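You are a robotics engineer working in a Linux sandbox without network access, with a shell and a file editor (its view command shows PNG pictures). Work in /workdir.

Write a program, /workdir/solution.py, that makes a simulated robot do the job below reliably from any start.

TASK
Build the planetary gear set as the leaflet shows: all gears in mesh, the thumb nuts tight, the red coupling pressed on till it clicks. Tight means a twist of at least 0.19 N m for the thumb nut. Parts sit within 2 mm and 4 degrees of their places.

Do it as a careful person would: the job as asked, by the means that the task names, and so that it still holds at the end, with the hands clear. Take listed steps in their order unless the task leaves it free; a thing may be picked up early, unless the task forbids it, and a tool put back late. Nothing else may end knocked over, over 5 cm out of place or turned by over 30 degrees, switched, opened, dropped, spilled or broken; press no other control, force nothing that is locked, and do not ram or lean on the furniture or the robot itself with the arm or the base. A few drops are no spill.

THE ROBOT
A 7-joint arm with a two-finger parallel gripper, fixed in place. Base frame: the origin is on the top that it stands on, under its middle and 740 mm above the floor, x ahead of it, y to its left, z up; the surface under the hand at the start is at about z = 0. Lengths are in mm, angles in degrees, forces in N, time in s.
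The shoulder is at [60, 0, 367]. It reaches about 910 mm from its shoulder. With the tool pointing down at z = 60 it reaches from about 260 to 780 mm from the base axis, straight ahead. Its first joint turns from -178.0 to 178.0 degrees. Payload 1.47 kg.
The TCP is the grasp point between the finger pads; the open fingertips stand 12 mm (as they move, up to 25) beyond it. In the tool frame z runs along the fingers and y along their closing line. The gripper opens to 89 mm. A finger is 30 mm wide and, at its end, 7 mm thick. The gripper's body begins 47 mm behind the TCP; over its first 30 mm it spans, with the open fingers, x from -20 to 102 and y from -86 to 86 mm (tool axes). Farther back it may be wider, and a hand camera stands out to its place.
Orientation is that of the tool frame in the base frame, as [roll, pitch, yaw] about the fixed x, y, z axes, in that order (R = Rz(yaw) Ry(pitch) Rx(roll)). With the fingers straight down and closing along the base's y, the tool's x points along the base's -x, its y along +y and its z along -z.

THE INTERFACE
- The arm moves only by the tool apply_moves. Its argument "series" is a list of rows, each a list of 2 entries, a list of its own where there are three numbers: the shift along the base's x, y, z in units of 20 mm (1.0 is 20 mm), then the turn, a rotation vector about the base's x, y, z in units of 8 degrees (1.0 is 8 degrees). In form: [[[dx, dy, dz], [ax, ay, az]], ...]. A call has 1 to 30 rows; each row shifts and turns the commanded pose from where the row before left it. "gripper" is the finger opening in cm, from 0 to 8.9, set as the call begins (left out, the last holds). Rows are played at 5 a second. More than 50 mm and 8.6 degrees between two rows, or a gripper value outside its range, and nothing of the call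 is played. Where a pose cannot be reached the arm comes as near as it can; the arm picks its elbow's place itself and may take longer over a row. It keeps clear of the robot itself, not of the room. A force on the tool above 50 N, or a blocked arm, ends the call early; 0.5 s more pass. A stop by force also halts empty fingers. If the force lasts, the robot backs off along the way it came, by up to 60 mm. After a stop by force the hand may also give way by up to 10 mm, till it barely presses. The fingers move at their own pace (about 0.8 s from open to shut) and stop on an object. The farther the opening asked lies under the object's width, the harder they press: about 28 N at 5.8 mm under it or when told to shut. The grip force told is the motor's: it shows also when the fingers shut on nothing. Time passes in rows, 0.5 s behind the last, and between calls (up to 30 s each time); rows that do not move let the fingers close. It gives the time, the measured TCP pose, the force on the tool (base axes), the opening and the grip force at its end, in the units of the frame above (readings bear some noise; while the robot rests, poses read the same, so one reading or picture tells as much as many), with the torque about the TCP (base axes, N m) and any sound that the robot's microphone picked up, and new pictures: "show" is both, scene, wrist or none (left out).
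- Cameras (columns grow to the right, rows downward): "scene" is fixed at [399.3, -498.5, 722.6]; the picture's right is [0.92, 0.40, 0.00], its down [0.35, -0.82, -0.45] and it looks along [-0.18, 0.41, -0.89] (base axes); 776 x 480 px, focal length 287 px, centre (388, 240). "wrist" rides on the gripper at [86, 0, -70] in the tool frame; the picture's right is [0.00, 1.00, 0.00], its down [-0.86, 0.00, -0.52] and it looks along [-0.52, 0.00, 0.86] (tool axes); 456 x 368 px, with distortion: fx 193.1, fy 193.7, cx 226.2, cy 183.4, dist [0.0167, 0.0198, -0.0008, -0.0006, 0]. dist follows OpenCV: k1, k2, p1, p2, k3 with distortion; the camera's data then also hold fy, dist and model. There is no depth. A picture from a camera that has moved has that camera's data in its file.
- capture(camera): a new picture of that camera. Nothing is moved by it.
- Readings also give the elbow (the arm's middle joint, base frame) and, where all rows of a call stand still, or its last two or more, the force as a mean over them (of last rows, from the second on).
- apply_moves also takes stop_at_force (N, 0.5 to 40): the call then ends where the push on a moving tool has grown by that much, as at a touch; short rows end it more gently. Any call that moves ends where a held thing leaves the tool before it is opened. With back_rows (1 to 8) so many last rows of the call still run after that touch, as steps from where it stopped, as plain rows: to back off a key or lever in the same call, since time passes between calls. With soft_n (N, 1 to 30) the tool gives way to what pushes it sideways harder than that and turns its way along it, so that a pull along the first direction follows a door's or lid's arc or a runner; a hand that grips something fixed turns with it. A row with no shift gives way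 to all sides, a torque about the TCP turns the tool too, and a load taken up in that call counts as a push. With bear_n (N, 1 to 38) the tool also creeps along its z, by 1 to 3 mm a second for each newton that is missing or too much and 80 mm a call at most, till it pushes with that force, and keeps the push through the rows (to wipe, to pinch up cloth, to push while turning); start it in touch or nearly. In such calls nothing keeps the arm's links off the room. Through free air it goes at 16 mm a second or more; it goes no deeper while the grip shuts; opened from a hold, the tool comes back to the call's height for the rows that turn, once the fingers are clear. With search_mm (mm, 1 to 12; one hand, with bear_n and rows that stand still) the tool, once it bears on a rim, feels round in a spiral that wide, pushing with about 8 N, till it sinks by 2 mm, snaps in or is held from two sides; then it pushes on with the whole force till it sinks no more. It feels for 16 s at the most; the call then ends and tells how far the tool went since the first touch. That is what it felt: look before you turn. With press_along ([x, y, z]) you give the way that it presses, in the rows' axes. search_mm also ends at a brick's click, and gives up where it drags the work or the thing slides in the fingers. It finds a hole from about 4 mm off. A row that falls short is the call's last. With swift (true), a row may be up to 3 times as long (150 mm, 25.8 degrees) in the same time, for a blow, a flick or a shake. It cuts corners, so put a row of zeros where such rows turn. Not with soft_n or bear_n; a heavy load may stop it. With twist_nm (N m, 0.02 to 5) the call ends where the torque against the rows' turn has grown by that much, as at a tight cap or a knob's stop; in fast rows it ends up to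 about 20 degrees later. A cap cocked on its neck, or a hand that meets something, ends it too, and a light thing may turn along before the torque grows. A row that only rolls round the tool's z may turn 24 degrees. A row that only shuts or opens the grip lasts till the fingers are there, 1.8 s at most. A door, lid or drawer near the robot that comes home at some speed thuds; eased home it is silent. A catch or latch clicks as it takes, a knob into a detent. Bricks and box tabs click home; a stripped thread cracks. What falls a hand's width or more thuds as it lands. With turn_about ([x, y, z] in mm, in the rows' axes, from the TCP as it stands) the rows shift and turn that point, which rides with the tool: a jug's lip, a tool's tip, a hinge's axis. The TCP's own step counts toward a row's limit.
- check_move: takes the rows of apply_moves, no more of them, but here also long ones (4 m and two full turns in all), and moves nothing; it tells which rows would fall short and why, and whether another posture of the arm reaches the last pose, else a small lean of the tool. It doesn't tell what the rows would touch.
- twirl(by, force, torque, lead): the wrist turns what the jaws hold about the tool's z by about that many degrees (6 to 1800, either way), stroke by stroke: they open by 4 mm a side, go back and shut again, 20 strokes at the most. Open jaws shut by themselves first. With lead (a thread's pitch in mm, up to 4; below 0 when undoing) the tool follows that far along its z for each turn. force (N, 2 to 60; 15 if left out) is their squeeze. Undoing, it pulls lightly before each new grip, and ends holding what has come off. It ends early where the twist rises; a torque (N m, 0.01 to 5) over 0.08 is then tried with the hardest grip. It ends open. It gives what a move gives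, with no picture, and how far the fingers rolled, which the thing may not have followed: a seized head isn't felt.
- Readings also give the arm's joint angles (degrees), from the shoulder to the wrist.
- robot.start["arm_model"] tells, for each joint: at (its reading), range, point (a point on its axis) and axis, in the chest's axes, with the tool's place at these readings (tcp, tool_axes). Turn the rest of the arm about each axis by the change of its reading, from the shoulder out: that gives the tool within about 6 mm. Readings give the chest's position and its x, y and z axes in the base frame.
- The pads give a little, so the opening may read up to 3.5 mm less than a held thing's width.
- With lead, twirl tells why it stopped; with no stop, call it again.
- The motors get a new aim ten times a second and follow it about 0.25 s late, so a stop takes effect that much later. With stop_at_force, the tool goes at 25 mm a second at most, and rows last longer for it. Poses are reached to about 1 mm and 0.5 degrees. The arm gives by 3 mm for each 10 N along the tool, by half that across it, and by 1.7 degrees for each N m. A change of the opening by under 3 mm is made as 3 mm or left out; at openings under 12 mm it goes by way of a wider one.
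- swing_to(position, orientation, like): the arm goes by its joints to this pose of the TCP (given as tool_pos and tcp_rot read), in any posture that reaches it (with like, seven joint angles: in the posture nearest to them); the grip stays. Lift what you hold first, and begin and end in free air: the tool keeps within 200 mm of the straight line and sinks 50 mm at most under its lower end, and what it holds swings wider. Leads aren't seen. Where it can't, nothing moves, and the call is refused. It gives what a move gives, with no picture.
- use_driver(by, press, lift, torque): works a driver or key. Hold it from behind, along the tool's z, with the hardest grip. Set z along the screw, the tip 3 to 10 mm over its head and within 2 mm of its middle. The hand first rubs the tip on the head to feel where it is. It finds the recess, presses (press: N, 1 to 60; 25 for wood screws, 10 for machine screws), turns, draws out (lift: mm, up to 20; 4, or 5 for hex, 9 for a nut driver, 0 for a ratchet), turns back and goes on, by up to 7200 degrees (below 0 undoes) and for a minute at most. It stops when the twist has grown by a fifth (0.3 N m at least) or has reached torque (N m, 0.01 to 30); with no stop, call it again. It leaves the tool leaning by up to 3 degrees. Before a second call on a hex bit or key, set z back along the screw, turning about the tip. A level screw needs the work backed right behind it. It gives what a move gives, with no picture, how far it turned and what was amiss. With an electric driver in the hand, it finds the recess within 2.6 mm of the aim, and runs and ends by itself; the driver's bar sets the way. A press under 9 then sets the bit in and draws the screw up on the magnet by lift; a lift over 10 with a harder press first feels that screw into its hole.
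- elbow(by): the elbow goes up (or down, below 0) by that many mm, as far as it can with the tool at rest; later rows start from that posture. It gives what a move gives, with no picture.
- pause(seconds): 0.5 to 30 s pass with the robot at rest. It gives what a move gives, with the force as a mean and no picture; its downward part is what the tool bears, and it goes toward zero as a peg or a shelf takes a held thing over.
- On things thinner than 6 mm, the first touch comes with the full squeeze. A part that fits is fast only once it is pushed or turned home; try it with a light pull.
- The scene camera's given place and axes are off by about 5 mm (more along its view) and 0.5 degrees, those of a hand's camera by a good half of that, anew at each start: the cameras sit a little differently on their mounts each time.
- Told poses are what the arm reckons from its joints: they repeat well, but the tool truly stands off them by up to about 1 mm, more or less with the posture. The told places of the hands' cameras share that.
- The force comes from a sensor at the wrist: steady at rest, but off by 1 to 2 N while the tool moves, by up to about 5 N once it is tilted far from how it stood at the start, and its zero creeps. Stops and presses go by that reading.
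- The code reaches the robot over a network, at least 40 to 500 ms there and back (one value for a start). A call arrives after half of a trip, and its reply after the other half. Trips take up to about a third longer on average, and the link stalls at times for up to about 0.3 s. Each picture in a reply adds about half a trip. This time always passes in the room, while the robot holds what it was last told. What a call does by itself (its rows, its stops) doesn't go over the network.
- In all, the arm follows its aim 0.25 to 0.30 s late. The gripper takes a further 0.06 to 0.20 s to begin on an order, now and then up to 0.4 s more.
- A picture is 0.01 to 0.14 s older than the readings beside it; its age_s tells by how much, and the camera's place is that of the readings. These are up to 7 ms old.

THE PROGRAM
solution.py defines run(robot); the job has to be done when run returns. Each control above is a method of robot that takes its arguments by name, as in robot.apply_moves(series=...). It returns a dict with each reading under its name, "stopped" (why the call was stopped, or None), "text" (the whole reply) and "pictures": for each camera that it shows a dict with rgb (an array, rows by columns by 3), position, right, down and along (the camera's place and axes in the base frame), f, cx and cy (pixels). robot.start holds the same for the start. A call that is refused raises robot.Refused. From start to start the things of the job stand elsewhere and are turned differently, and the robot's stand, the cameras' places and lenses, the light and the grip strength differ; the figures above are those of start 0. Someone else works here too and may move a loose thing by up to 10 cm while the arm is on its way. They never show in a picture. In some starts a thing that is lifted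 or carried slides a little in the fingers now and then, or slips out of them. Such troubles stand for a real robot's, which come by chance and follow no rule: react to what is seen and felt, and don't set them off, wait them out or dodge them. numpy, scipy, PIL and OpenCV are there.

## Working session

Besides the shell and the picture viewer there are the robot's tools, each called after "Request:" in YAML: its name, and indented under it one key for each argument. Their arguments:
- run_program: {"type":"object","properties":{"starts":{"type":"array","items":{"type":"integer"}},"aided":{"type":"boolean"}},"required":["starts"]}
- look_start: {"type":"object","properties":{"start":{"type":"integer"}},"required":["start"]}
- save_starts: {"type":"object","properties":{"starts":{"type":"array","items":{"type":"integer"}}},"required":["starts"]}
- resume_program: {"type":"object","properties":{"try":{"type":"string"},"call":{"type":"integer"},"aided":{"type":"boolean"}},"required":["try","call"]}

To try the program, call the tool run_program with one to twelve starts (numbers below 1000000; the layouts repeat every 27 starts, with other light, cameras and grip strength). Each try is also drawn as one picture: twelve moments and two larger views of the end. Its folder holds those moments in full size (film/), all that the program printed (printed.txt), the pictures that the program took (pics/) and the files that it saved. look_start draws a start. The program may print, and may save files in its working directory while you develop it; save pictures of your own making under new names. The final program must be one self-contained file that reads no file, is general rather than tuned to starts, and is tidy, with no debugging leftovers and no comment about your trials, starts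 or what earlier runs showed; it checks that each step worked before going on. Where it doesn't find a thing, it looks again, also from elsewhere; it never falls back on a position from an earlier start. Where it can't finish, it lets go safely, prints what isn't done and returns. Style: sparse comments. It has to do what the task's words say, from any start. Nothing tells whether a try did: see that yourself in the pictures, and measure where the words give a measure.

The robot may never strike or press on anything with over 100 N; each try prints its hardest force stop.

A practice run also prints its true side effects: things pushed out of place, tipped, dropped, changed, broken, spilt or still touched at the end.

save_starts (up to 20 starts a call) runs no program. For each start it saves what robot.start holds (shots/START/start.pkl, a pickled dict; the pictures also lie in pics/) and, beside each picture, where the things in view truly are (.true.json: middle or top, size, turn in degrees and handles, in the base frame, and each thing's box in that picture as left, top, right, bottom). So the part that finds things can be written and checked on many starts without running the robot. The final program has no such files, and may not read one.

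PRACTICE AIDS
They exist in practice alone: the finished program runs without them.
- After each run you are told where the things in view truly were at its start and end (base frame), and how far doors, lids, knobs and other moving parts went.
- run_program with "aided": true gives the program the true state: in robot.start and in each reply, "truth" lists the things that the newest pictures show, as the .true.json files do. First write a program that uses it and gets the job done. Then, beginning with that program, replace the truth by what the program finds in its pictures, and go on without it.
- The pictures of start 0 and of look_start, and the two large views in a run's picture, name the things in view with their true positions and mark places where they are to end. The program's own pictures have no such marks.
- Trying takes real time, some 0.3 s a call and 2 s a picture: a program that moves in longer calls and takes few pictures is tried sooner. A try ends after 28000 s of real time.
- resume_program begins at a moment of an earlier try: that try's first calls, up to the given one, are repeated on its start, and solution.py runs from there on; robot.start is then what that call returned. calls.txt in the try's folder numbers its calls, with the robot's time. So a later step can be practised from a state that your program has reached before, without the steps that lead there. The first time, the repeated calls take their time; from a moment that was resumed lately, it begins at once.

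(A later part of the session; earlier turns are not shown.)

View /workdir/dev/p0.png

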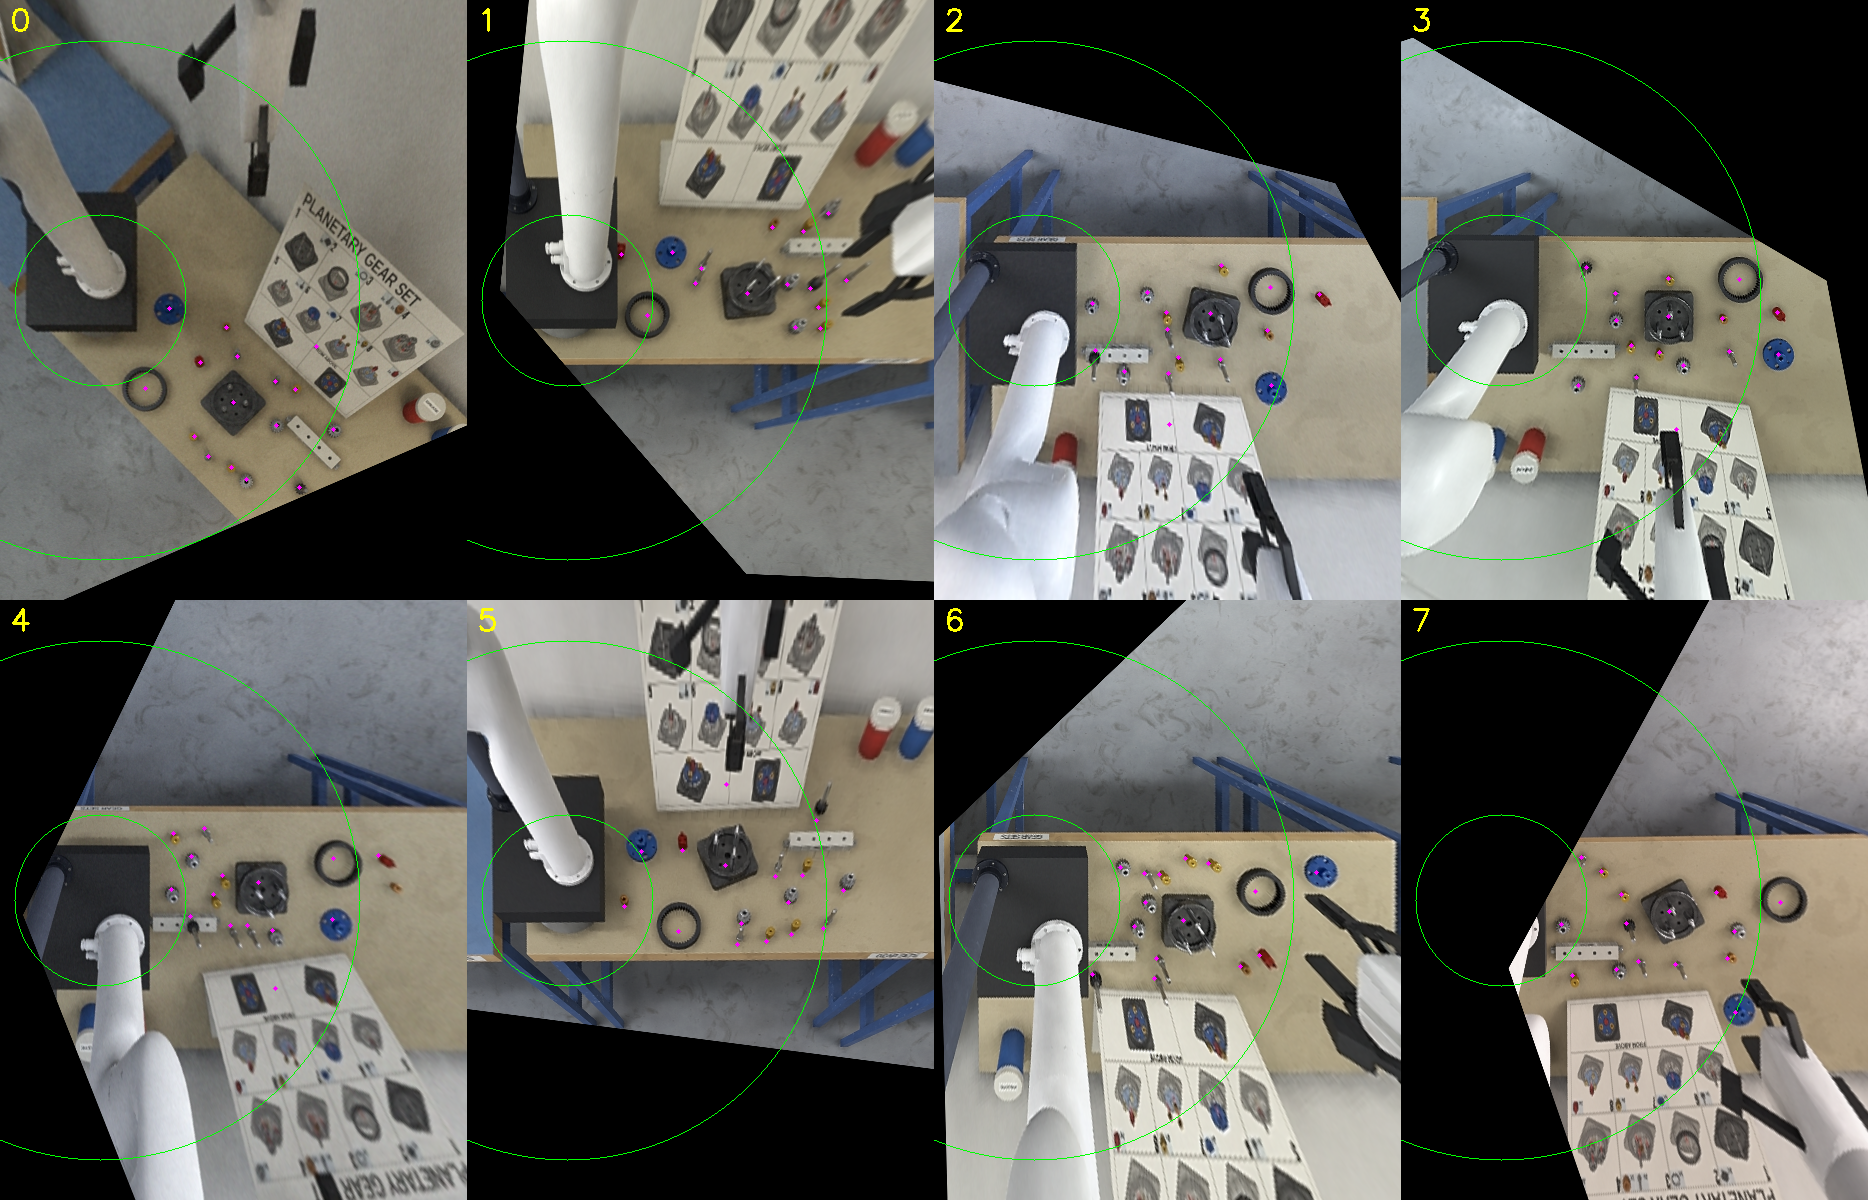

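```bash
cd /workdir; cat > dev/base.py <<'E'
import numpy as np, cv2, time, pickle
from scipy.spatial.transform import Rotation as Rot

def rotm(rpy): return Rot.from_euler('xyz', rpy, degrees=True).as_matrix()
def rvec(v): return Rot.from_rotvec(np.radians(v)).as_matrix()
def down(yaw): return rvec([0,0,yaw]) @ np.diag([-1.,1,-1])
CAM=np.array([86,0,-70.])
class Arm:
    def __init__(s, robot):
        s.r=robot; s.take(robot.start); s.log=[]
    def take(s,d):
        s.d=d; s.p=np.array(d['tool_pos'],float); s.R=rotm(d['tcp_rot']); return d
    def rows(s,p,R,step=40,ang=8):
        dp=np.asarray(p,float)-s.p; dr=np.degrees(Rot.from_matrix(R@s.R.T).as_rotvec())
        n=int(max(1,np.ceil(np.linalg.norm(dp)/step),np.ceil(np.linalg.norm(dr)/ang)))
        return [[list(dp/n/20),list(dr/n/8)]]*n
    def go(s,p,R=None,step=40,ang=8,**k):
        R=s.R if R is None else R
        rows=s.rows(p,R,step,ang)
        while rows:
            d=s.take(s.r.apply_moves(series=rows[:30],**k)); rows=rows[30:]
            if d['stopped']: print('STOP',d['stopped']); break
        return d
    def grip(s,cm,n=1,**k):
        return s.take(s.r.apply_moves(series=[[[0,0,0],[0,0,0]]]*n,gripper=cm,**k))
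    def pic(s,cam='wrist'):
        d=s.r.capture(camera=cam); return d
E
cat > dev/e1.py <<'E'
def run(robot):
    a=Arm(robot)
    T=robot.start['truth']
    print(type(T), str(T)[:600])
    things=T if isinstance(T,list) else T['things']
    L=[t for t in things if t['name']=='leaflet'][0]
    C=[t for t in things if t['name']=='planet carrier'][0]
    c=np.array(C['centre'])
    d=a.go([c[0],c[1],330],down(0)); print(d['text'])
    d=a.go([c[0],c[1],200],down(-40),show='wrist'); print(d['text'])
    d=a.go([c[0]+20,c[1]-15,100],down(-40),show='wrist'); print(d['text'])
    d=a.go([c[0]+60,c[1]-50,90],down(-40)@rvec([0,0,0]),show='wrist'); print(d['text'])
    d=a.go([c[0],c[1],200],down(46),show='wrist')
    n=np.array([np.cos(np.radians(46)),np.sin(np.radians(46)),0]); t=np.array([n[1],-n[0],0])
    l=np.array(L['centre'])
    for dt,dz in [(-110,40),(0,40),(110,40),(110,-50),(0,-50),(-110,-50)]:
        R=rvec(t*25)@down(46)
        al=R@np.array([-.52,0,.856])
        tgt=l+t*dt+np.array([0,0,dz])+n*dz*0.6
        p=tgt-al*185-R@CAM
        d=a.go(p,R,show='wrist'); print(p,d['tool_pos'],d['stopped'])
    print(robot.check_move(series=[[[0,0,1],[0,0,0]]]))
E
cat dev/base.py dev/e1.py > solution.py
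```

```text
(no output)
```

Request:
run_program:
  starts: [0]
  aided: true

```text
start 0: the program ran to its end; ended at 18 s after 12 calls; force stops 0; side effects: none; picture: runs/004_start0/film.png
truly, at the start (base frame, mm): planet carrier middle [400.0, -307.0, 32.0], turned -45.0 degrees; ring gear middle [137.0, -266.0, 7.0], turned -155.0 degrees; planet pin middle [412.0, -170.0, 25.0], turned -94.0 degrees; planet gear middle [529.0, -375.0, 12.0], turned 95.0 degrees; planet pin middle [325.0, -470.0, 25.0], turned 173.0 degrees; planet gear middle [438.0, -539.0, 12.0], turned 48.0 degrees; planet pin middle [526.0, -245.0, 25.0], turned 109.0 degrees; planet gear middle [700.0, -389.0, 12.0], turned -36.0 degrees; bronze bush middle [380.0, -81.0, 7.0], turned -143.0 degrees; sun gear middle [597.0, -561.0, 35.0], turned 164.0 degrees; carrier cover middle [209.0, -25.0, 9.0], turned 113.0 degrees; thumb nut middle [585.0, -269.0, 12.0], turned 15.0 degrees; thumb nut middle [284.0, -408.0, 12.0], turned 174.0 degrees; thumb nut middle [394.0, -501.0, 12.0], turned -53.0 degrees; drive coupling middle [300.0, -186.0, 13.0], turned -171.0 degrees; leaflet middle [650.0, -138.0, 133.0], turned -44.0 degrees
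truly, at the end (base frame, mm): planet carrier middle [400.0, -307.0, 32.0], turned -45.0 degrees; ring gear middle [137.0, -266.0, 7.0], turned -155.0 degrees; planet pin middle [412.0, -170.0, 25.0], turned -94.0 degrees; planet gear middle [529.0, -375.0, 12.0], turned 95.0 degrees; planet pin middle [325.0, -470.0, 25.0], turned 173.0 degrees; planet gear middle [438.0, -539.0, 12.0], turned 48.0 degrees; planet pin middle [526.0, -245.0, 25.0], turned 109.0 degrees; planet gear middle [700.0, -389.0, 12.0], turned -36.0 degrees; bronze bush middle [380.0, -81.0, 7.0], turned -143.0 degrees; sun gear middle [597.0, -561.0, 35.0], turned 164.0 degrees; carrier cover middle [209.0, -25.0, 9.0], turned 113.0 degrees; thumb nut middle [585.0, -269.0, 12.0], turned 15.0 degrees; thumb nut middle [284.0, -408.0, 12.0], turned 174.0 degrees; thumb nut middle [394.0, -501.0, 12.0], turned -53.0 degrees; leaflet middle [650.0, -138.0, 133.0], turned -44.0 degrees
822  158.77064979] [458.1, -305.7, 154.9] None
[ 596.79827646 -193.09199747  158.77064979] [459.2, -304.4, 155.9] None
[ 517.67089843 -116.67957672  158.77064979] [459.4, -302.9, 155.7] None
{'stopped': None, 'text': 'every row is in reach', 'every row is in reach': '', 'truth': [{'name': 'planet carrier', 'centre': [400.0, -307.0, 32.0], 'size': [144.0, 144.0, 64.0], 'yaw': -45.0, 'tilt': 0, 'foot_top_z': [0.0, 65.0]}, {'name': 'ring gear', 'centre': [137.0, -266.0, 7.0], 'size': [129.0, 130.0, 14.0], 'yaw': -155.0, 'tilt': 0, 'foot_top_z': [0.0, 14.0]}, {'name': 'planet pin', 'centre': [412.0, -170.0, 25.0], 'size': [20.0, 20.0, 50.0], 'yaw': -94.0, 'tilt': 0, 'foot_top_z': [0.0, 50.0]}, {'name': 'planet gear', 'centre': [529.0, -375.0, 12.0], 'size': [42.0, 42.0, 24.0], 'yaw': 95.0, 'tilt': 0, 'foot_top_z': [0.0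, 25.0]}, {'name': 'planet pin', 'centre': [325.0, -470.0, 25.0], 'size': [20.0, 20.0, 50.0], 'yaw': 173.0, 'tilt': 0, 'foot_top_z': [0.0, 50.0]}, {'name': 'planet gear', 'centre': [438.0, -539.0, 12.0], 'size': [42.0, 42.0, 24.0], 'yaw': 48.0, 'tilt': 0, 'foot_top_z': [0.0, 25.0]}, {'name': 'planet pin', 'centre': [526.0, -245.0, 25.0], 'size': [20.0, 20.0, 50.0], 'yaw': 109.0, 'tilt': 0, 'foot_top_z': [0.0, 50.0]}, {'name': 'planet gear', 'centre': [700.0, -389.0, 12.0], 'size': [42.0, 42.0, 24.0], 'yaw': -36.0, 'tilt': 0, 'foot_top_z': [0.0, 25.0]}, {'name': 'bronze bush', 'centre': [380.0, -81.0, 7.0], 'size': [24.0, 24.0, 15.0], 'yaw': -143.0, 'tilt': 0, 'foot_top_z': [0.0, 15.0]}, {'name': 'sun gear', 'centre': [597.0, -561.0, 35.0], 'size': [34.0, 34.0, 69.0], 'yaw': 164.0, 'tilt': 0, 'foot_top_z': [0.0, 69.0]}, {'name': 'carrier cover', 'centre': [209.0, -25.0, 9.0], 'size': [91.0, 91.0, 18.0], 'yaw': 113.0, 'tilt': 0, 'foot_top_z': [0.0, 18.0]}, {'name': 'thumb nut', 'centre': [585.0, -269.0, 12.0], 'size': [25.0, 25.0, 24.0], 'yaw': 15.0, 'tilt': 0, 'foot_top_z': [0.0, 24.0]}, {'name': 'thumb nut', 'centre': [284.0, -408.0, 12.0], 'size': [25.0, 25.0, 24.0], 'yaw': 174.0, 'tilt': 0, 'foot_top_z': [0.0, 24.0]}, {'name': 'thumb nut', 'centre': [394.0, -501.0, 12.0], 'size': [25.0, 25.0, 24.0], 'yaw': -53.0, 'tilt': 0, 'foot_top_z': [0.0, 24.0]}, {'name': 'drive coupling', 'centre': [300.0, -186.0, 13.0], 'size': [28.0, 28.0, 26.0], 'yaw': -171.0, 'tilt': 0, 'foot_top_z': [0.0, 26.0]}, {'name': 'leaflet', 'centre': [650.0, -138.0, 133.0], 'size': [420.0, 193.0, 265.0], 'yaw': -44.0, 'tilt': 0, 'foot_top_z': [0.0, 265.0]}], 'pictures': {}}
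```

```bash
cd /workdir; ls runs/004_start0 runs/004_start0/*/; cut -c1-400 runs/004_start0/printed.txt | head -80; cat runs/004_start0/calls.txt | cut -c1-200
```

```text
runs/004_start0:
calls.txt
film
film.png
pics
printed.txt
solution.py

runs/004_start0/film/:
00_0s.png
01_0s.png
02_5s.png
03_5s.png
04_5s.png
05_11s.png
06_11s.png
07_16s.png
08_16s.png
09_16s.png
10_18s.png
11_18s.png

runs/004_start0/pics/:
000_scene.json
000_scene.png
000_wrist.json
000_wrist.png
002_wrist.json
002_wrist.png
004_wrist.json
004_wrist.png
005_wrist.json
005_wrist.png
006_wrist.json
006_wrist.png
008_wrist.json
008_wrist.png
009_wrist.json
009_wrist.png
010_wrist.json
010_wrist.png
011_wrist.json
011_wrist.png
012_wrist.json
012_wrist.png
014_wrist.json
014_wrist.png
<class 'list'> [{'name': 'planet carrier', 'centre': [400.0, -307.0, 32.0], 'size': [144.0, 144.0, 64.0], 'yaw': -45.0, 'tilt': 0, 'foot_top_z': [0.0, 65.0]}, {'name': 'ring gear', 'centre': [137.0, -266.0, 7.0], 'size': [129.0, 130.0, 14.0], 'yaw': -155.0, 'tilt': 0, 'foot_top_z': [0.0, 14.0]}, {'name': 'planet pin', 'centre': [412.0, -170.0, 25.0], 'size': [20.0, 20.0, 50.0], 'yaw': -94.0, 'tilt
clock: 3.1
tool_pos: [400.2, -306.6, 329.9]
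tcp_rot: [180.0, 0.0, -179.9]
wrist_force: [0.1, 0.0, -0.1]
moment: [0.0, 0.02, 0.0]
opening: 88.8
grip_force: 0.0
joint angles: [65.8, -72.9, -68.1, 112.9, -65.2, 102.3, -175.3]
elbow: [-8.0, -270.1, 472.0]
joints allow a turn about the tool's z of: [360.0, 0.0]
chest position: [-0.0, 0.1, 366.9]
chest axes: [[1.0, 0.0, 0.0], [0.0, 1.0, 0.0], [0.0, 0.0, 1.0]]
clock: 5.1
tool_pos: [400.3, -307.2, 200.4]
tcp_rot: [-179.8, -0.2, 140.0]
wrist_force: [0.1, 0.1, -0.1]
moment: [-0.01, 0.01, 0.0]
opening: 88.8
grip_force: 0.1
joint angles: [62.7, -75.7, -84.1, 122.8, -74.9, 87.4, -134.2]
elbow: [-23.0, -275.0, 444.0]
joints allow a turn about the tool's z of: [340.0, -40.0]
chest position: [-0.0, 0.1, 366.9]
chest axes: [[1.0, 0.0, 0.0], [0.0, 1.0, 0.0], [0.0, 0.0, 1.0]]
clock: 7.4
tool_pos: [419.0, -322.9, 99.7]
tcp_rot: [179.9, 0.4, 139.7]
wrist_force: [-0.1, 0.1, 0.1]
moment: [-0.01, -0.01, 0.0]
opening: 88.8
grip_force: 0.1
joint angles: [67.7, -81.9, -97.2, 119.1, -86.5, 79.5, -133.6]
elbow: [-2.0, -288.9, 402.1]
joints allow a turn about the tool's z of: [310.0, -40.0]
chest position: [-0.0, 0.1, 366.9]
chest axes: [[1.0, 0.0, 0.0], [0.0, 1.0, 0.0], [0.0, 0.0, 1.0]]
clock: 8.6
tool_pos: [460.4, -357.5, 89.8]
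tcp_rot: [179.7, -0.3, 140.2]
wrist_force: [-0.7, -0.1, 0.2]
moment: [0.01, -0.1, 0.01]
opening: 88.8
grip_force: 0.2
joint angles: [76.7, -84.2, -98.3, 106.0, -86.2, 80.4, -138.2]
elbow: [43.1, -295.8, 389.0]
joints allow a turn about the tool's z of: [310.0, -30.0]
chest position: [-0.0, 0.1, 366.9]
chest axes: [[1.0, 0.0, 0.0], [0.0, 1.0, 0.0], [0.0, 0.0, 1.0]]
[555.18245043 -77.8352275  248.77064979] [439.7, -316.8, 147.8] None
[ 634.30982847 -154.24764825  248.77064979] [445.9, -310.1, 151.5] None
[ 713.43720651 -230.660069    248.77064979] [456.1, -305.8, 155.6] None
[ 675.9256545  -269.50441822  158.77064979] [458.1, -305.7, 154.9] None
[ 596.79827646 -193.09199747  158.77064979] [459.2, -304.4, 155.9] None
[ 517.67089843 -116.67957672  158.77064979] [459.4, -302.9, 155.7] None
{'stopped': None, 'text': 'every row is in reach', 'every row is in reach': '', 'truth': [{'name': 'planet carrier', 'centre': [400.0, -307.0, 32.0], 'size': [144.0, 144.0, 64.0], 'yaw': -45.0, 'tilt': 0, 'foot_top_z': [0.0, 65.0]}, {'name': 'ring gear', 'centre': [137.0, -266.0, 7.0], 'size': [129.0, 130.0, 14.0], 'yaw': -155.0, 'tilt': 0, 'foot_top_z': [0.0, 14.0]}, {'name': 'planet pin', 'centr
1 3.1 s apply_moves
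2 5.1 s apply_moves
3 7.4 s apply_moves
4 8.6 s apply_moves
5 10.7 s apply_moves
6 11.9 s apply_moves
7 12.9 s apply_moves
8 14.1 s apply_moves
9 15.2 s apply_moves
10 16.3 s apply_moves
11 17.4 s apply_moves
12 17.8 s check_move
```

View /workdir/runs/004_start0/film.png

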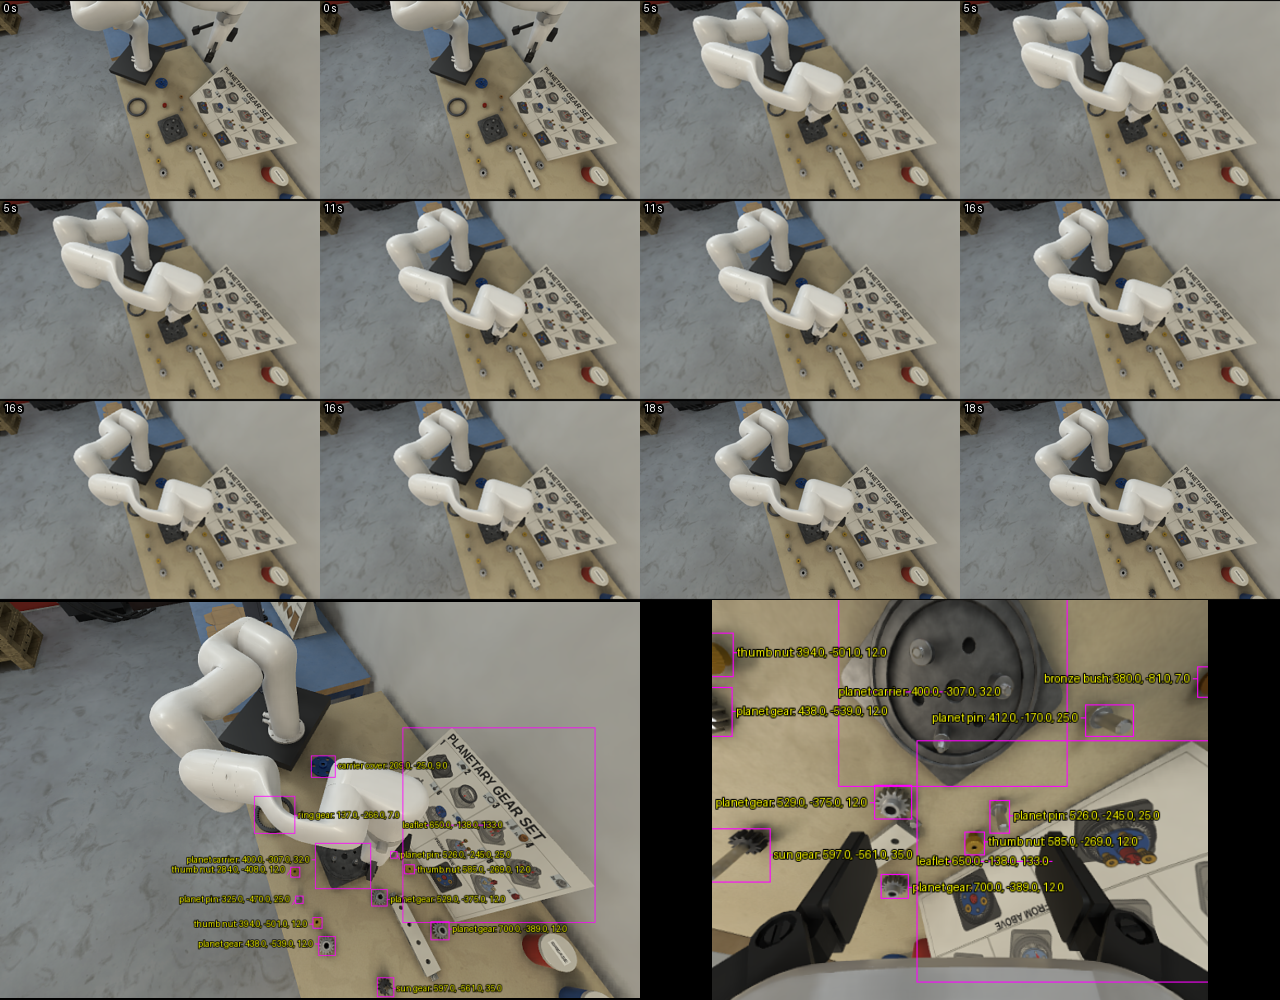

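```bash
cd /workdir; cat > dev/mont.py <<'E'
import sys,cv2,numpy as np
def mont(files,out,cols=2,s=2.0):
    T=[]
    for f in files:
        im=cv2.imread(f) if isinstance(f,str) else f
        im=cv2.resize(im,None,fx=s,fy=s,interpolation=cv2.INTER_CUBIC)
        if isinstance(f,str): cv2.putText(im,f.split('/')[-1][:-4],(4,14),0,.5,(0,255,255),1)
        T.append(im)
    h=max(t.shape[0] for t in T); w=max(t.shape[1] for t in T)
    T=[cv2.copyMakeBorder(t,0,h-t.shape[0],0,w-t.shape[1],0) for t in T]
    while len(T)%cols: T.append(T[0]*0)
    cv2.imwrite(out,np.vstack([np.hstack(T[i:i+cols]) for i in range(0,len(T),cols)]))
if __name__=='__main__':
    mont(sys.argv[3:],'/workdir/dev/a.png',int(sys.argv[1]),float(sys.argv[2]))
E
python3 dev/mont.py 2 2 runs/004_start0/pics/00{2,4,5,6}_wrist.png
```

```text
(no output)
```

View /workdir/dev/a.png

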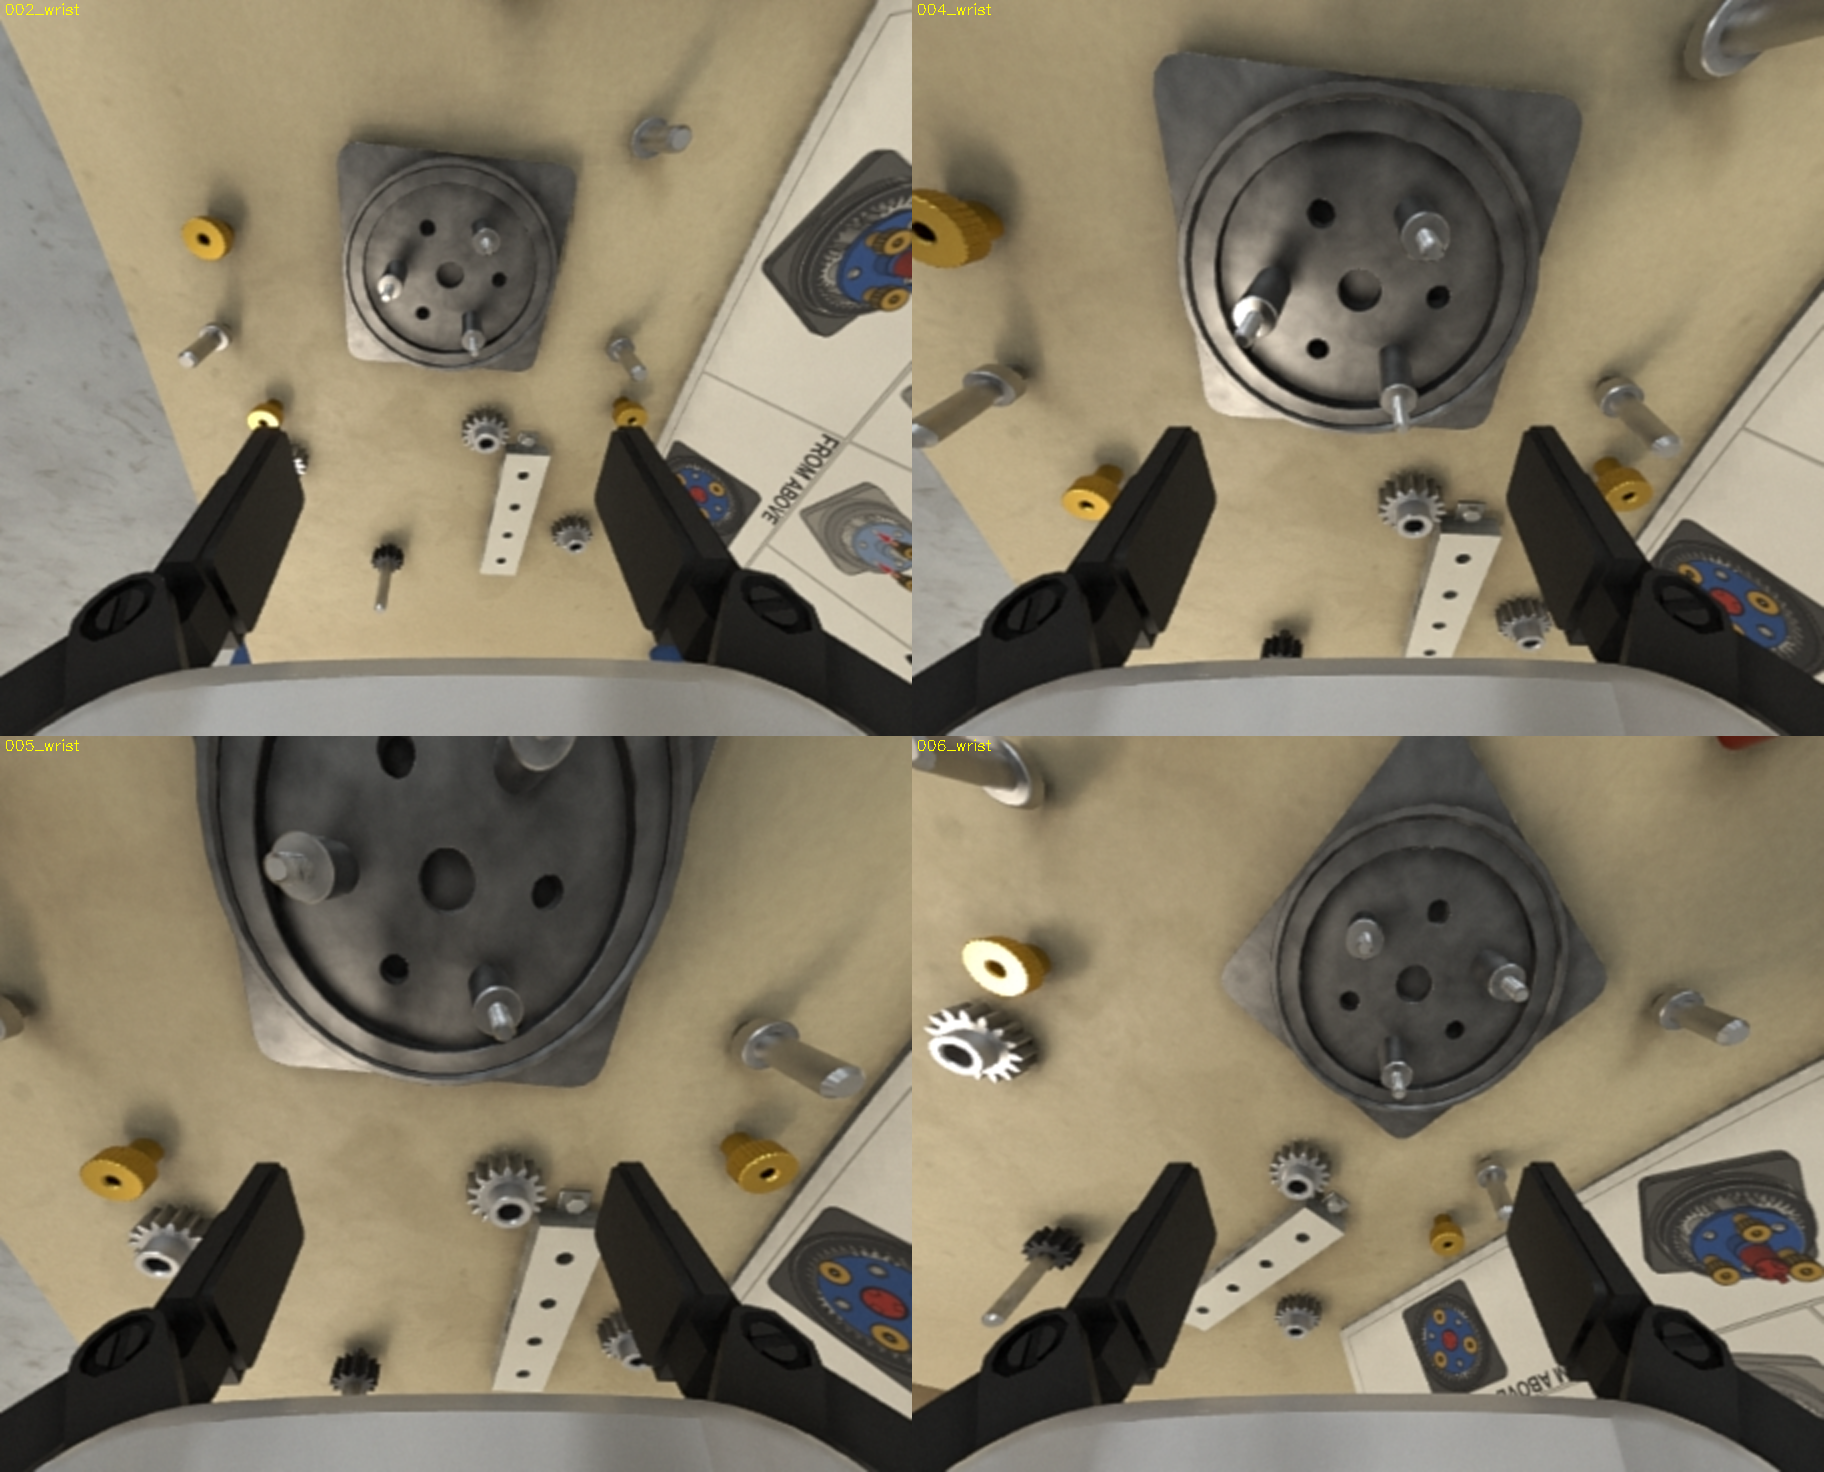

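```bash
cd /workdir; cat > dev/kin0.py <<'E'
import pickle,numpy as np
from scipy.spatial.transform import Rotation as Rot
np.set_printoptions(precision=2,suppress=True,linewidth=150)
for i in (0,10,3):
    d=pickle.load(open(f'shots/{i}/start.pkl','rb')); m=d['arm_model']
    at=np.array(m['at']); P=np.array(m['point']); A=np.array(m['axis']); A/=np.linalg.norm(A,axis=1)[:,None]
    R=np.eye(3); t=np.zeros(3)
    for j in range(7):
        print(j,R@P[j]+t,R@A[j])
        Rj=Rot.from_rotvec(A[j]*np.radians(-at[j])).as_matrix()
        t=t+R@(P[j]-Rj@P[j]); R=R@Rj
    print(R@m['tcp']+t, R@np.array(m['tool_axes']).T, m['range'])
for i in range(29):
    d=pickle.load(open(f'shots/{i}/start.pkl','rb')); print(i,d['joint angles'],d['elbow'],d['chest position'],d['pictures']['wrist']['f'],d['pictures']['wrist']['rgb'].shape,d['pictures']['scene']['rgb'].shape,d['pictures']['wrist']['dist'][:2])
E
python3 dev/kin0.py
```

```text
0 [60.  0.  0.] [0. 0. 1.]
1 [60.  0.  0.] [-0.  1.  0.]
2 [ 60.    -0.02 293.06] [-0. -0.  1.]
3 [112.46   0.02 292.98] [-0.  1.  0.]
4 [ 34.86  -0.03 635.41] [-0. -0.  1.]
5 [ 34.86  -0.03 635.41] [-0.  1.  0.]
6 [-41.19   0.05 732.39] [-0. -0.  1.]
[-41.15   0.04 882.19] [[-1.  0. -0.]
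 [-0. -1. -0.]
 [-0. -0.  1.]] [[-175.0, 175.0], [-116.0, 118.0], [-175.0, 175.0], [-3.0, 181.0], [-175.0, 175.0], [-95.0, 178.0], [-175.0, 175.0]]
0 [60.  0.  0.] [0. 0. 1.]
1 [60.  0.  0.] [-0.  1.  0.]
2 [ 60.    -0.   293.06] [-0.  0.  1.]
3 [112.46   0.02 293.03] [-0.  1.  0.]
4 [ 34.9   -0.03 635.53] [ 0. -0.  1.]
5 [ 34.9   -0.03 635.53] [0. 1. 0.]
6 [-41.1   -0.05 732.53] [-0. -0.  1.]
[-41.17  -0.1  882.33] [[-1. -0. -0.]
 [ 0. -1. -0.]
 [-0. -0.  1.]] [[-175.0, 175.0], [-116.0, 118.0], [-175.0, 175.0], [-3.0, 181.0], [-175.0, 175.0], [-95.0, 178.0], [-175.0, 175.0]]
0 [60.  0.  0.] [0. 0. 1.]
1 [60.  0.  0.] [-0.  1.  0.]
2 [ 60.02   0.02 292.97] [-0.  0.  1.]
3 [112.52   0.01 293.01] [-0.  1.  0.]
4 [ 35.02   0.   635.51] [-0. -0.  1.]
5 [ 35.02   0.   635.51] [-0.  1.  0.]
6 [-40.99  -0.01 732.48] [-0. -0.  1.]
[-41.06  -0.02 882.28] [[-1.  0. -0.]
 [-0. -1. -0.]
 [-0. -0.  1.]] [[-175.0, 175.0], [-116.0, 118.0], [-175.0, 175.0], [-3.0, 181.0], [-175.0, 175.0], [-95.0, 178.0], [-175.0, 175.0]]
0 [77.8, -46.4, -61.1, 130.7, -40.2, 79.3, -144.7] [64.0, -200.1, 587.0] [-0.0, 0.1, 366.9] 193.1 (368, 456, 3) (480, 776, 3) [0.02 0.02]
1 [-17.2, 6.0, -6.5, 121.2, 0.8, 53.0, 155.9] [137.0, -29.8, 653.0] [-0.2, -0.0, 366.8] 193.1 (368, 456, 3) (480, 776, 3) [0.02 0.02]
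2 [-93.4, -50.6, 66.6, 125.5, 45.6, 83.1, 135.4] [120.9, 209.9, 569.0] [0.1, 0.1, 366.9] 193.1 (368, 456, 3) (480, 776, 3) [0.02 0.02]
3 [-96.7, -52.6, 67.6, 126.2, 47.7, 83.4, 131.8] [134.1, 213.0, 561.1] [-0.0, -0.0, 366.9] 193.1 (368, 456, 3) (480, 776, 3) [0.02 0.02]
4 [-40.1, -4.3, 4.1, 125.8, 0.4, 58.4, 143.9] [85.9, -17.1, 663.0] [0.0, 0.1, 367.1] 193.1 (368, 456, 3) (480, 776, 3) [0.02 0.02]
5 [85.6, -31.6, -72.0, 133.9, -34.4, 61.7, -145.4] [99.1, -143.0, 625.0] [-0.0, -0.1, 367.1] 193.1 (368, 456, 3) (480, 776, 3) [0.02 0.02]
6 [9.7, 6.2, 22.6, 119.6, -2.9, 54.7, -146.1] [135.2, 33.0, 653.1] [0.0, 0.0, 367.0] 193.1 (368, 456, 3) (480, 776, 3) [0.02 0.02]
7 [-83.4, 36.4, 100.1, 117.9, -37.6, 73.5, -148.4] [129.9, -160.0, 608.2] [-0.2, -0.1, 367.2] 193.1 (368, 456, 3) (480, 776, 3) [0.02 0.02]
8 [68.8, -25.7, -48.8, 145.7, -23.7, 54.3, -142.7] [62.0, -104.2, 645.9] [0.0, -0.0, 367.0] 193.1 (368, 456, 3) (480, 776, 3) [0.02 0.02]
9 [-64.4, 0.1, -1.4, 131.0, 0.0, 48.9, 114.2] [82.0, -47.9, 660.0] [-0.0, -0.0, 367.1] 193.1 (368, 456, 3) (480, 776, 3) [0.02 0.02]
10 [59.5, -5.1, 6.9, 137.8, 0.8, 47.3, -114.2] [67.8, 25.1, 664.1] [-0.1, 0.2, 367.1] 193.1 (368, 456, 3) (480, 776, 3) [0.02 0.02]
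11 [41.3, -21.8, 3.7, 140.5, 1.6, 61.3, -136.1] [12.0, -37.0, 658.1] [0.2, 0.2, 367.0] 193.1 (368, 456, 3) (480, 776, 3) [0.02 0.02]
12 [83.7, -35.9, -73.9, 134.0, -39.0, 63.5, -146.9] [92.0, -165.0, 613.2] [0.0, -0.0, 366.9] 193.1 (368, 456, 3) (480, 776, 3) [0.02 0.02]
13 [31.3, 5.0, 8.7, 116.3, -0.9, 58.8, -139.5] [122.0, 47.0, 654.0] [-0.1, -0.0, 367.1] 193.1 (368, 456, 3) (480, 776, 3) [0.02 0.02]
14 [89.5, -40.1, -70.6, 127.4, -39.4, 72.7, -142.0] [108.0, -176.1, 602.2] [-0.1, 0.2, 367.1] 193.1 (368, 456, 3) (480, 776, 3) [0.02 0.02]
15 [-97.3, -53.3, 72.2, 130.2, 51.2, 78.5, 130.6] [138.1, 216.9, 555.1] [0.3, 0.0, 367.2] 193.1 (368, 456, 3) (480, 776, 3) [0.02 0.02]
16 [11.9, 7.0, 23.8, 119.5, -3.5, 54.2, -142.4] [137.1, 38.0, 652.2] [-0.1, -0.1, 367.0] 193.1 (368, 456, 3) (480, 776, 3) [0.02 0.02]
17 [44.1, -24.7, -2.3, 154.7, -1.2, 50.0, -137.1] [8.0, -53.1, 654.9] [-0.1, 0.1, 367.0] 193.1 (368, 456, 3) (480, 776, 3) [0.02 0.02]
18 [-53.8, -26.6, 4.8, 141.0, 2.4, 65.6, 129.6] [13.9, 71.0, 652.0] [-0.1, 0.1, 367.0] 193.1 (368, 456, 3) (480, 776, 3) [0.02 0.02]
19 [49.9, -40.8, -43.0, 137.9, -27.4, 76.2, -158.0] [-17.0, -147.0, 614.0] [0.1, 0.0, 367.1] 193.1 (368, 456, 3) (480, 776, 3) [0.02 0.02]
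20 [71.3, -33.7, -44.4, 134.4, -24.1, 72.7, -140.3] [52.7, -136.0, 632.1] [0.0, -0.2, 367.0] 193.1 (368, 456, 3) (480, 776, 3) [0.02 0.02]
21 [-101.6, -54.1, 68.6, 126.9, 49.4, 83.3, 126.9] [152.8, 212.0, 554.1] [-0.0, -0.2, 367.0] 193.1 (368, 456, 3) (480, 776, 3) [0.02 0.02]
22 [-94.2, -51.4, 74.7, 131.9, 51.2, 74.6, 133.7] [127.0, 216.0, 561.1] [-0.1, -0.2, 367.1] 193.1 (368, 456, 3) (480, 776, 3) [0.02 0.02]
23 [24.2, 3.2, 11.6, 114.6, -0.8, 62.3, -143.7] [116.8, 37.2, 656.9] [0.0, -0.1, 366.9] 193.1 (368, 456, 3) (480, 776, 3) [0.02 0.02]
24 [-73.5, -0.4, 0.8, 122.3, 0.0, 58.0, 107.3] [75.0, -48.2, 660.0] [-0.0, 0.1, 367.1] 193.1 (368, 456, 3) (480, 776, 3) [0.02 0.02]
25 [48.7, -7.8, 6.0, 124.1, 0.9, 63.6, -125.7] [63.9, 12.9, 664.0] [0.0, -0.1, 367.0] 193.1 (368, 456, 3) (480, 776, 3) [0.02 0.02]
26 [27.5, 4.0, 10.3, 117.2, -0.8, 58.9, -141.7] [120.0, 42.0, 656.0] [-0.2, 0.1, 366.8] 193.1 (368, 456, 3) (480, 776, 3) [0.02 0.02]
27 [-71.9, 0.9, -0.4, 131.1, 0.0, 48.0, 107.8] [76.9, -54.0, 659.0] [-0.1, 0.0, 367.0] 193.1 (368, 456, 3) (480, 776, 3) [0.02 0.02]
28 [32.4, -1.0, 6.3, 128.6, 0.1, 52.3, -141.5] [97.0, 30.3, 661.0] [0.0, -0.1, 367.2] 193.1 (368, 456, 3) (480, 776, 3) [0.02 0.02]
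```

```bash
cd /workdir; cat >> dev/base.py <<'E'

SH=np.array([60.,0,367.])
JP=np.array([[0,0,0],[0,0,0],[0,0,293],[52.5,0,293],[-25,0,635.5],[-25,0,635.5],[-101,0,732.5]])+SH
JA=np.array([[0,0,1],[0,1,0]]*3+[[0,0,1]],float)
T0=np.array([-101,0,882.3])+SH; R0=np.diag([-1.,-1,1])
LIM=np.array([[-175.0, 175.0], [-116.0, 118.0], [-175.0, 175.0], [-3.0, 181.0], [-175.0, 175.0], [-95.0, 178.0], [-175.0, 175.0]])
def fk(q):
    R=np.eye(3); t=np.zeros(3); P=[];A=[]
    for j in range(7):
        P.append(R@JP[j]+t); A.append(R@JA[j])
        Rj=rvec(JA[j]*q[j]); t=t+R@(JP[j]-Rj@JP[j]); R=R@Rj
    return R@T0+t,R@R0,np.array(P),np.array(A)
def ik(p,R,q0=None):
    p=np.asarray(p,float)
    az=np.degrees(np.arctan2(p[1],p[0]-60))
    yaw=np.degrees(np.arctan2(R[1,1],R[0,1]))+90
    q=np.array([az,20,0,110,0,50,(az-yaw+180)%360-180.]) if q0 is None else np.array(q0,float)
    for it in range(80):
        pp,RR,P,A=fk(q)
        e=np.r_[p-pp,300*Rot.from_matrix(R@RR.T).as_rotvec()]
        if np.linalg.norm(e)<.05: return q
        J=np.vstack([np.cross(A,pp-P).T,300*A.T]); J[:,2]=0
        dq=np.degrees(J.T@np.linalg.solve(J@J.T+25*np.eye(6),e))
        q=np.clip(q+dq*min(1,15/abs(dq).max()),LIM[:,0],LIM[:,1])
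    return None
def rpy(R): return [float(v) for v in Rot.from_matrix(R).as_euler('xyz',degrees=True)]
def swing(a,p,R):
    q=ik(p,R)
    d=a.take(a.r.swing_to(position=[float(v) for v in p],orientation=rpy(R),like=[float(v) for v in q]))
    print('swing',q.round(),d['joint angles'],d['tool_pos'],d['clock'])
    return d
def look_R(dirn,yaw=None):
    """tool rotation with the camera looking along dirn, picture's right level"""
    al=np.array(dirn,float); al/=np.linalg.norm(al)
    right=np.array([-np.sin(np.radians(yaw)),np.cos(np.radians(yaw)),0]); right-=al*(right@al); right/=np.linalg.norm(right)
    dn=np.cross(al,right)
    C=np.array([[0,1,0],[-.8558,0,-.5174],[-.5174,0,.8558]]).T
    return np.c_[right,dn,al]@C.T
E
cat > dev/e1.py <<'E'
def run(robot):
    a=Arm(robot)
    things=robot.start['truth']
    L=[t for t in things if t['name']=='leaflet'][0]
    c=np.array([400,-307,0.])
    a.go([c[0],c[1],330],down(0))
    swing(a,[c[0],c[1],330],down(46))
    n=np.array([np.cos(np.radians(46)),np.sin(np.radians(46)),0]); t=np.array([n[1],-n[0],0])
    l=np.array(L['centre'])
    for dt,dz in [(-140,40),(-50,40),(50,40),(140,40),(140,-20),(50,-20),(-50,-20),(-140,-20),(-80,-70),(80,-70)]:
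        R=rvec(t*10)@down(46)
        al=R@np.array([-.52,0,.856])
        tgt=l+t*dt+np.array([0,0,dz])+n*dz*0.7
        p=tgt-al*175-R@CAM
        d=a.go(p,R,show='wrist',stop_at_force=5); print(p.round(),d['tool_pos'],d['joint angles'],d['stopped'])
        if d['stopped']: break
E
cat dev/base.py dev/e1.py > solution.py; python3 -c "
exec(open('dev/base.py').read())
print(fk([77.8,-46.4,-61.1,130.7,-40.2,79.3,-144.7])[:2]); print(ik([400,-307,330],down(46)),ik([500,0,30],down(180)))"; python3 -c "
import json,numpy as np
for i in range(27):
    t=json.load(open(f'/workdir/shots/{i}/pics/000_scene.true.json'))['things']
    s=''
    for x in t:
        r=np.hypot(x['centre'][0]-60,x['centre'][1])
        if x['name']!='leaflet' and (r<215 or r>705): s+=' %s(%d,%d)r%d'%(x['name'].split()[-1] if 'gear' not in x['name'] else x['name'].split()[0],*x['centre'][:2],r)
    print(i,s)
"
```

```text
(array([438.59849028,   4.1862913 , 335.79296349]), array([[-9.99998916e-01, -4.99004534e-04,  1.38508525e-03],
       [-4.98547372e-04,  9.99999821e-01,  3.30386175e-04],
       [-1.38524987e-03,  3.29695286e-04, -9.99998986e-01]]))
[-4.20801798e+01 -2.17118296e+00  0.00000000e+00  1.18927195e+02
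  3.26101251e-16  6.32435207e+01  9.19198202e+01] [-7.55750743e-21  3.20826069e+01  0.00000000e+00  1.32846399e+02
 -1.45484418e-20  1.50708111e+01  7.01671779e-15]
0  planet(700,-389)r748 sun(597,-561)r776 cover(209,-25)r151
1  ring(242,-47)r187 planet(783,261)r768 pin(837,60)r779 nut(760,-86)r705 coupling(163,138)r172
2  planet(175,-10)r115 sun(184,-150)r194 coupling(857,17)r797
3  cover(832,-164)r789 coupling(828,-37)r768
4  planet(215,32)r158 coupling(836,134)r787
5  pin(770,-86)r715 planet(829,30)r769 bush(172,-20)r113 sun(748,239)r728
6  cover(848,82)r792
7  ring(838,-6)r778 planet(180,-73)r140 cover(703,-336)r725
8  ring(834,-31)r774 pin(250,-86)r208 planet(182,25)r124 nut(266,49)r211
9  ring(534,-527)r708 pin(64,-195)r195 cover(403,-680)r761
10  pin(721,408)r776 planet(575,568)r766 bush(161,33)r106 nut(664,533)r805
11  ring(227,-16)r167 pin(802,-50)r743 pin(779,51)r720 sun(841,47)r782 cover(174,162)r198
12  planet(739,331)r755 bush(209,38)r153 nut(699,422)r765 nut(508,566)r721
13  pin(771,286)r766 sun(816,150)r770
14  planet(164,-104)r147 nut(266,-51)r212 nut(210,61)r161 coupling(827,-76)r770
15  pin(247,-25)r188 coupling(830,-249)r809
16  sun(203,-119)r186 cover(881,-18)r821
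17  pin(252,-37)r195 planet(196,132)r189 pin(254,3)r194 cover(868,-62)r810
18  sun(769,65)r711 nut(759,-269)r748
19  pin(252,-35)r195 sun(132,-202)r214 cover(842,-41)r783
20  pin(158,19)r99 sun(248,31)r190 cover(846,52)r787
21  cover(865,55)r806 nut(265,33)r207 coupling(863,-52)r804
22  bush(811,-160)r767
23  bush(836,201)r801 sun(210,-150)r212 cover(790,-96)r736 nut(199,84)r162
24  cover(629,-606)r831 coupling(651,-433)r732
25  planet(253,-17)r193 cover(846,-115)r794 coupling(853,-25)r793
26  ring(239,-26)r180 pin(748,205)r717 sun(793,-20)r733 nut(723,317)r734 coupling(152,163)r187
```

Request:
run_program:
  starts: [0]
  aided: true

```text
start 0: the program ran to its end; ended at 67 s after 12 calls; force stops 0; side effects: none; picture: runs/005_start0/film.png
truly, at the start (base frame, mm): planet carrier middle [400.0, -307.0, 32.0], turned -45.0 degrees; ring gear middle [137.0, -266.0, 7.0], turned -155.0 degrees; planet pin middle [412.0, -170.0, 25.0], turned -94.0 degrees; planet gear middle [529.0, -375.0, 12.0], turned 95.0 degrees; planet pin middle [325.0, -470.0, 25.0], turned 173.0 degrees; planet gear middle [438.0, -539.0, 12.0], turned 48.0 degrees; planet pin middle [526.0, -245.0, 25.0], turned 109.0 degrees; planet gear middle [700.0, -389.0, 12.0], turned -36.0 degrees; bronze bush middle [380.0, -81.0, 7.0], turned -143.0 degrees; sun gear middle [597.0, -561.0, 35.0], turned 164.0 degrees; carrier cover middle [209.0, -25.0, 9.0], turned 113.0 degrees; thumb nut middle [585.0, -269.0, 12.0], turned 15.0 degrees; thumb nut middle [284.0, -408.0, 12.0], turned 174.0 degrees; thumb nut middle [394.0, -501.0, 12.0], turned -53.0 degrees; drive coupling middle [300.0, -186.0, 13.0], turned -171.0 degrees; leaflet middle [650.0, -138.0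, 133.0], turned -44.0 degrees
truly, at the end (base frame, mm): planet carrier middle [400.0, -307.0, 32.0], turned -45.0 degrees; ring gear middle [137.0, -266.0, 7.0], turned -155.0 degrees; planet pin middle [412.0, -170.0, 25.0], turned -94.0 degrees; planet gear middle [529.0, -375.0, 12.0], turned 95.0 degrees; planet pin middle [325.0, -470.0, 25.0], turned 173.0 degrees; planet gear middle [438.0, -539.0, 12.0], turned 48.0 degrees; planet pin middle [526.0, -245.0, 25.0], turned 109.0 degrees; planet gear middle [700.0, -389.0, 12.0], turned -36.0 degrees; bronze bush middle [380.0, -81.0, 7.0], turned -143.0 degrees; sun gear middle [597.0, -561.0, 35.0], turned 164.0 degrees; carrier cover middle [209.0, -25.0, 9.0], turned 113.0 degrees; thumb nut middle [585.0, -269.0, 12.0], turned 15.0 degrees; thumb nut middle [284.0, -408.0, 12.0], turned 174.0 degrees; thumb nut middle [394.0, -501.0, 12.0], turned -53.0 degrees; drive coupling middle [300.0, -186.0, 13.0], turned -171.0 degrees; leaflet middle [650.0, -138.0, 133.0], turned -44.0 degrees
swing [-42.  -2.   0. 119.   0.  63.  92.] [-32.2, -2.4, -9.6, 119.2, -0.5, 62.9, 92.2] [399.9, -306.6, 330.2] 10.1
[556. -34. 251.] [555.6, -34.0, 250.7] [-13.7, 6.6, 7.2, 124.3, 10.3, 43.6, 120.4] None
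[620. -97. 251.] [620.1, -97.0, 251.0] [-16.5, 19.5, 4.4, 106.3, 9.3, 49.3, 115.9] None
[ 692. -166.  251.] [692.0, -166.1, 250.2] [-19.2, 36.6, 2.4, 79.8, 8.7, 59.4, 112.6] None
[ 757. -229.  251.] [754.4, -225.7, 251.6] [-21.6, 70.2, 2.9, 20.7, 6.5, 85.3, 112.6] None
[ 728. -259.  191.] [727.6, -258.8, 190.6] [-27.3, 58.6, 6.8, 51.9, 3.9, 66.5, 108.8] None
[ 663. -196.  191.] [662.8, -195.7, 190.4] [-26.5, 37.4, 7.5, 89.0, 6.1, 50.2, 109.6] None
[ 591. -127.  191.] [591.4, -127.5, 190.1] [-24.2, 21.8, 8.7, 114.3, 8.7, 39.9, 111.3] None
[527. -64. 191.] [526.3, -63.8, 191.2] [-21.1, 9.2, 10.9, 132.4, 11.9, 33.7, 114.0] None
[ 545. -131.  141.] [546.3, -131.6, 140.2] [-25.2, 21.4, 7.9, 125.0, 12.3, 30.0, 105.7] None
[ 660. -242.  141.] [659.7, -242.2, 140.5] [-28.6, 44.7, 5.3, 84.9, 7.7, 47.6, 104.0] None
```

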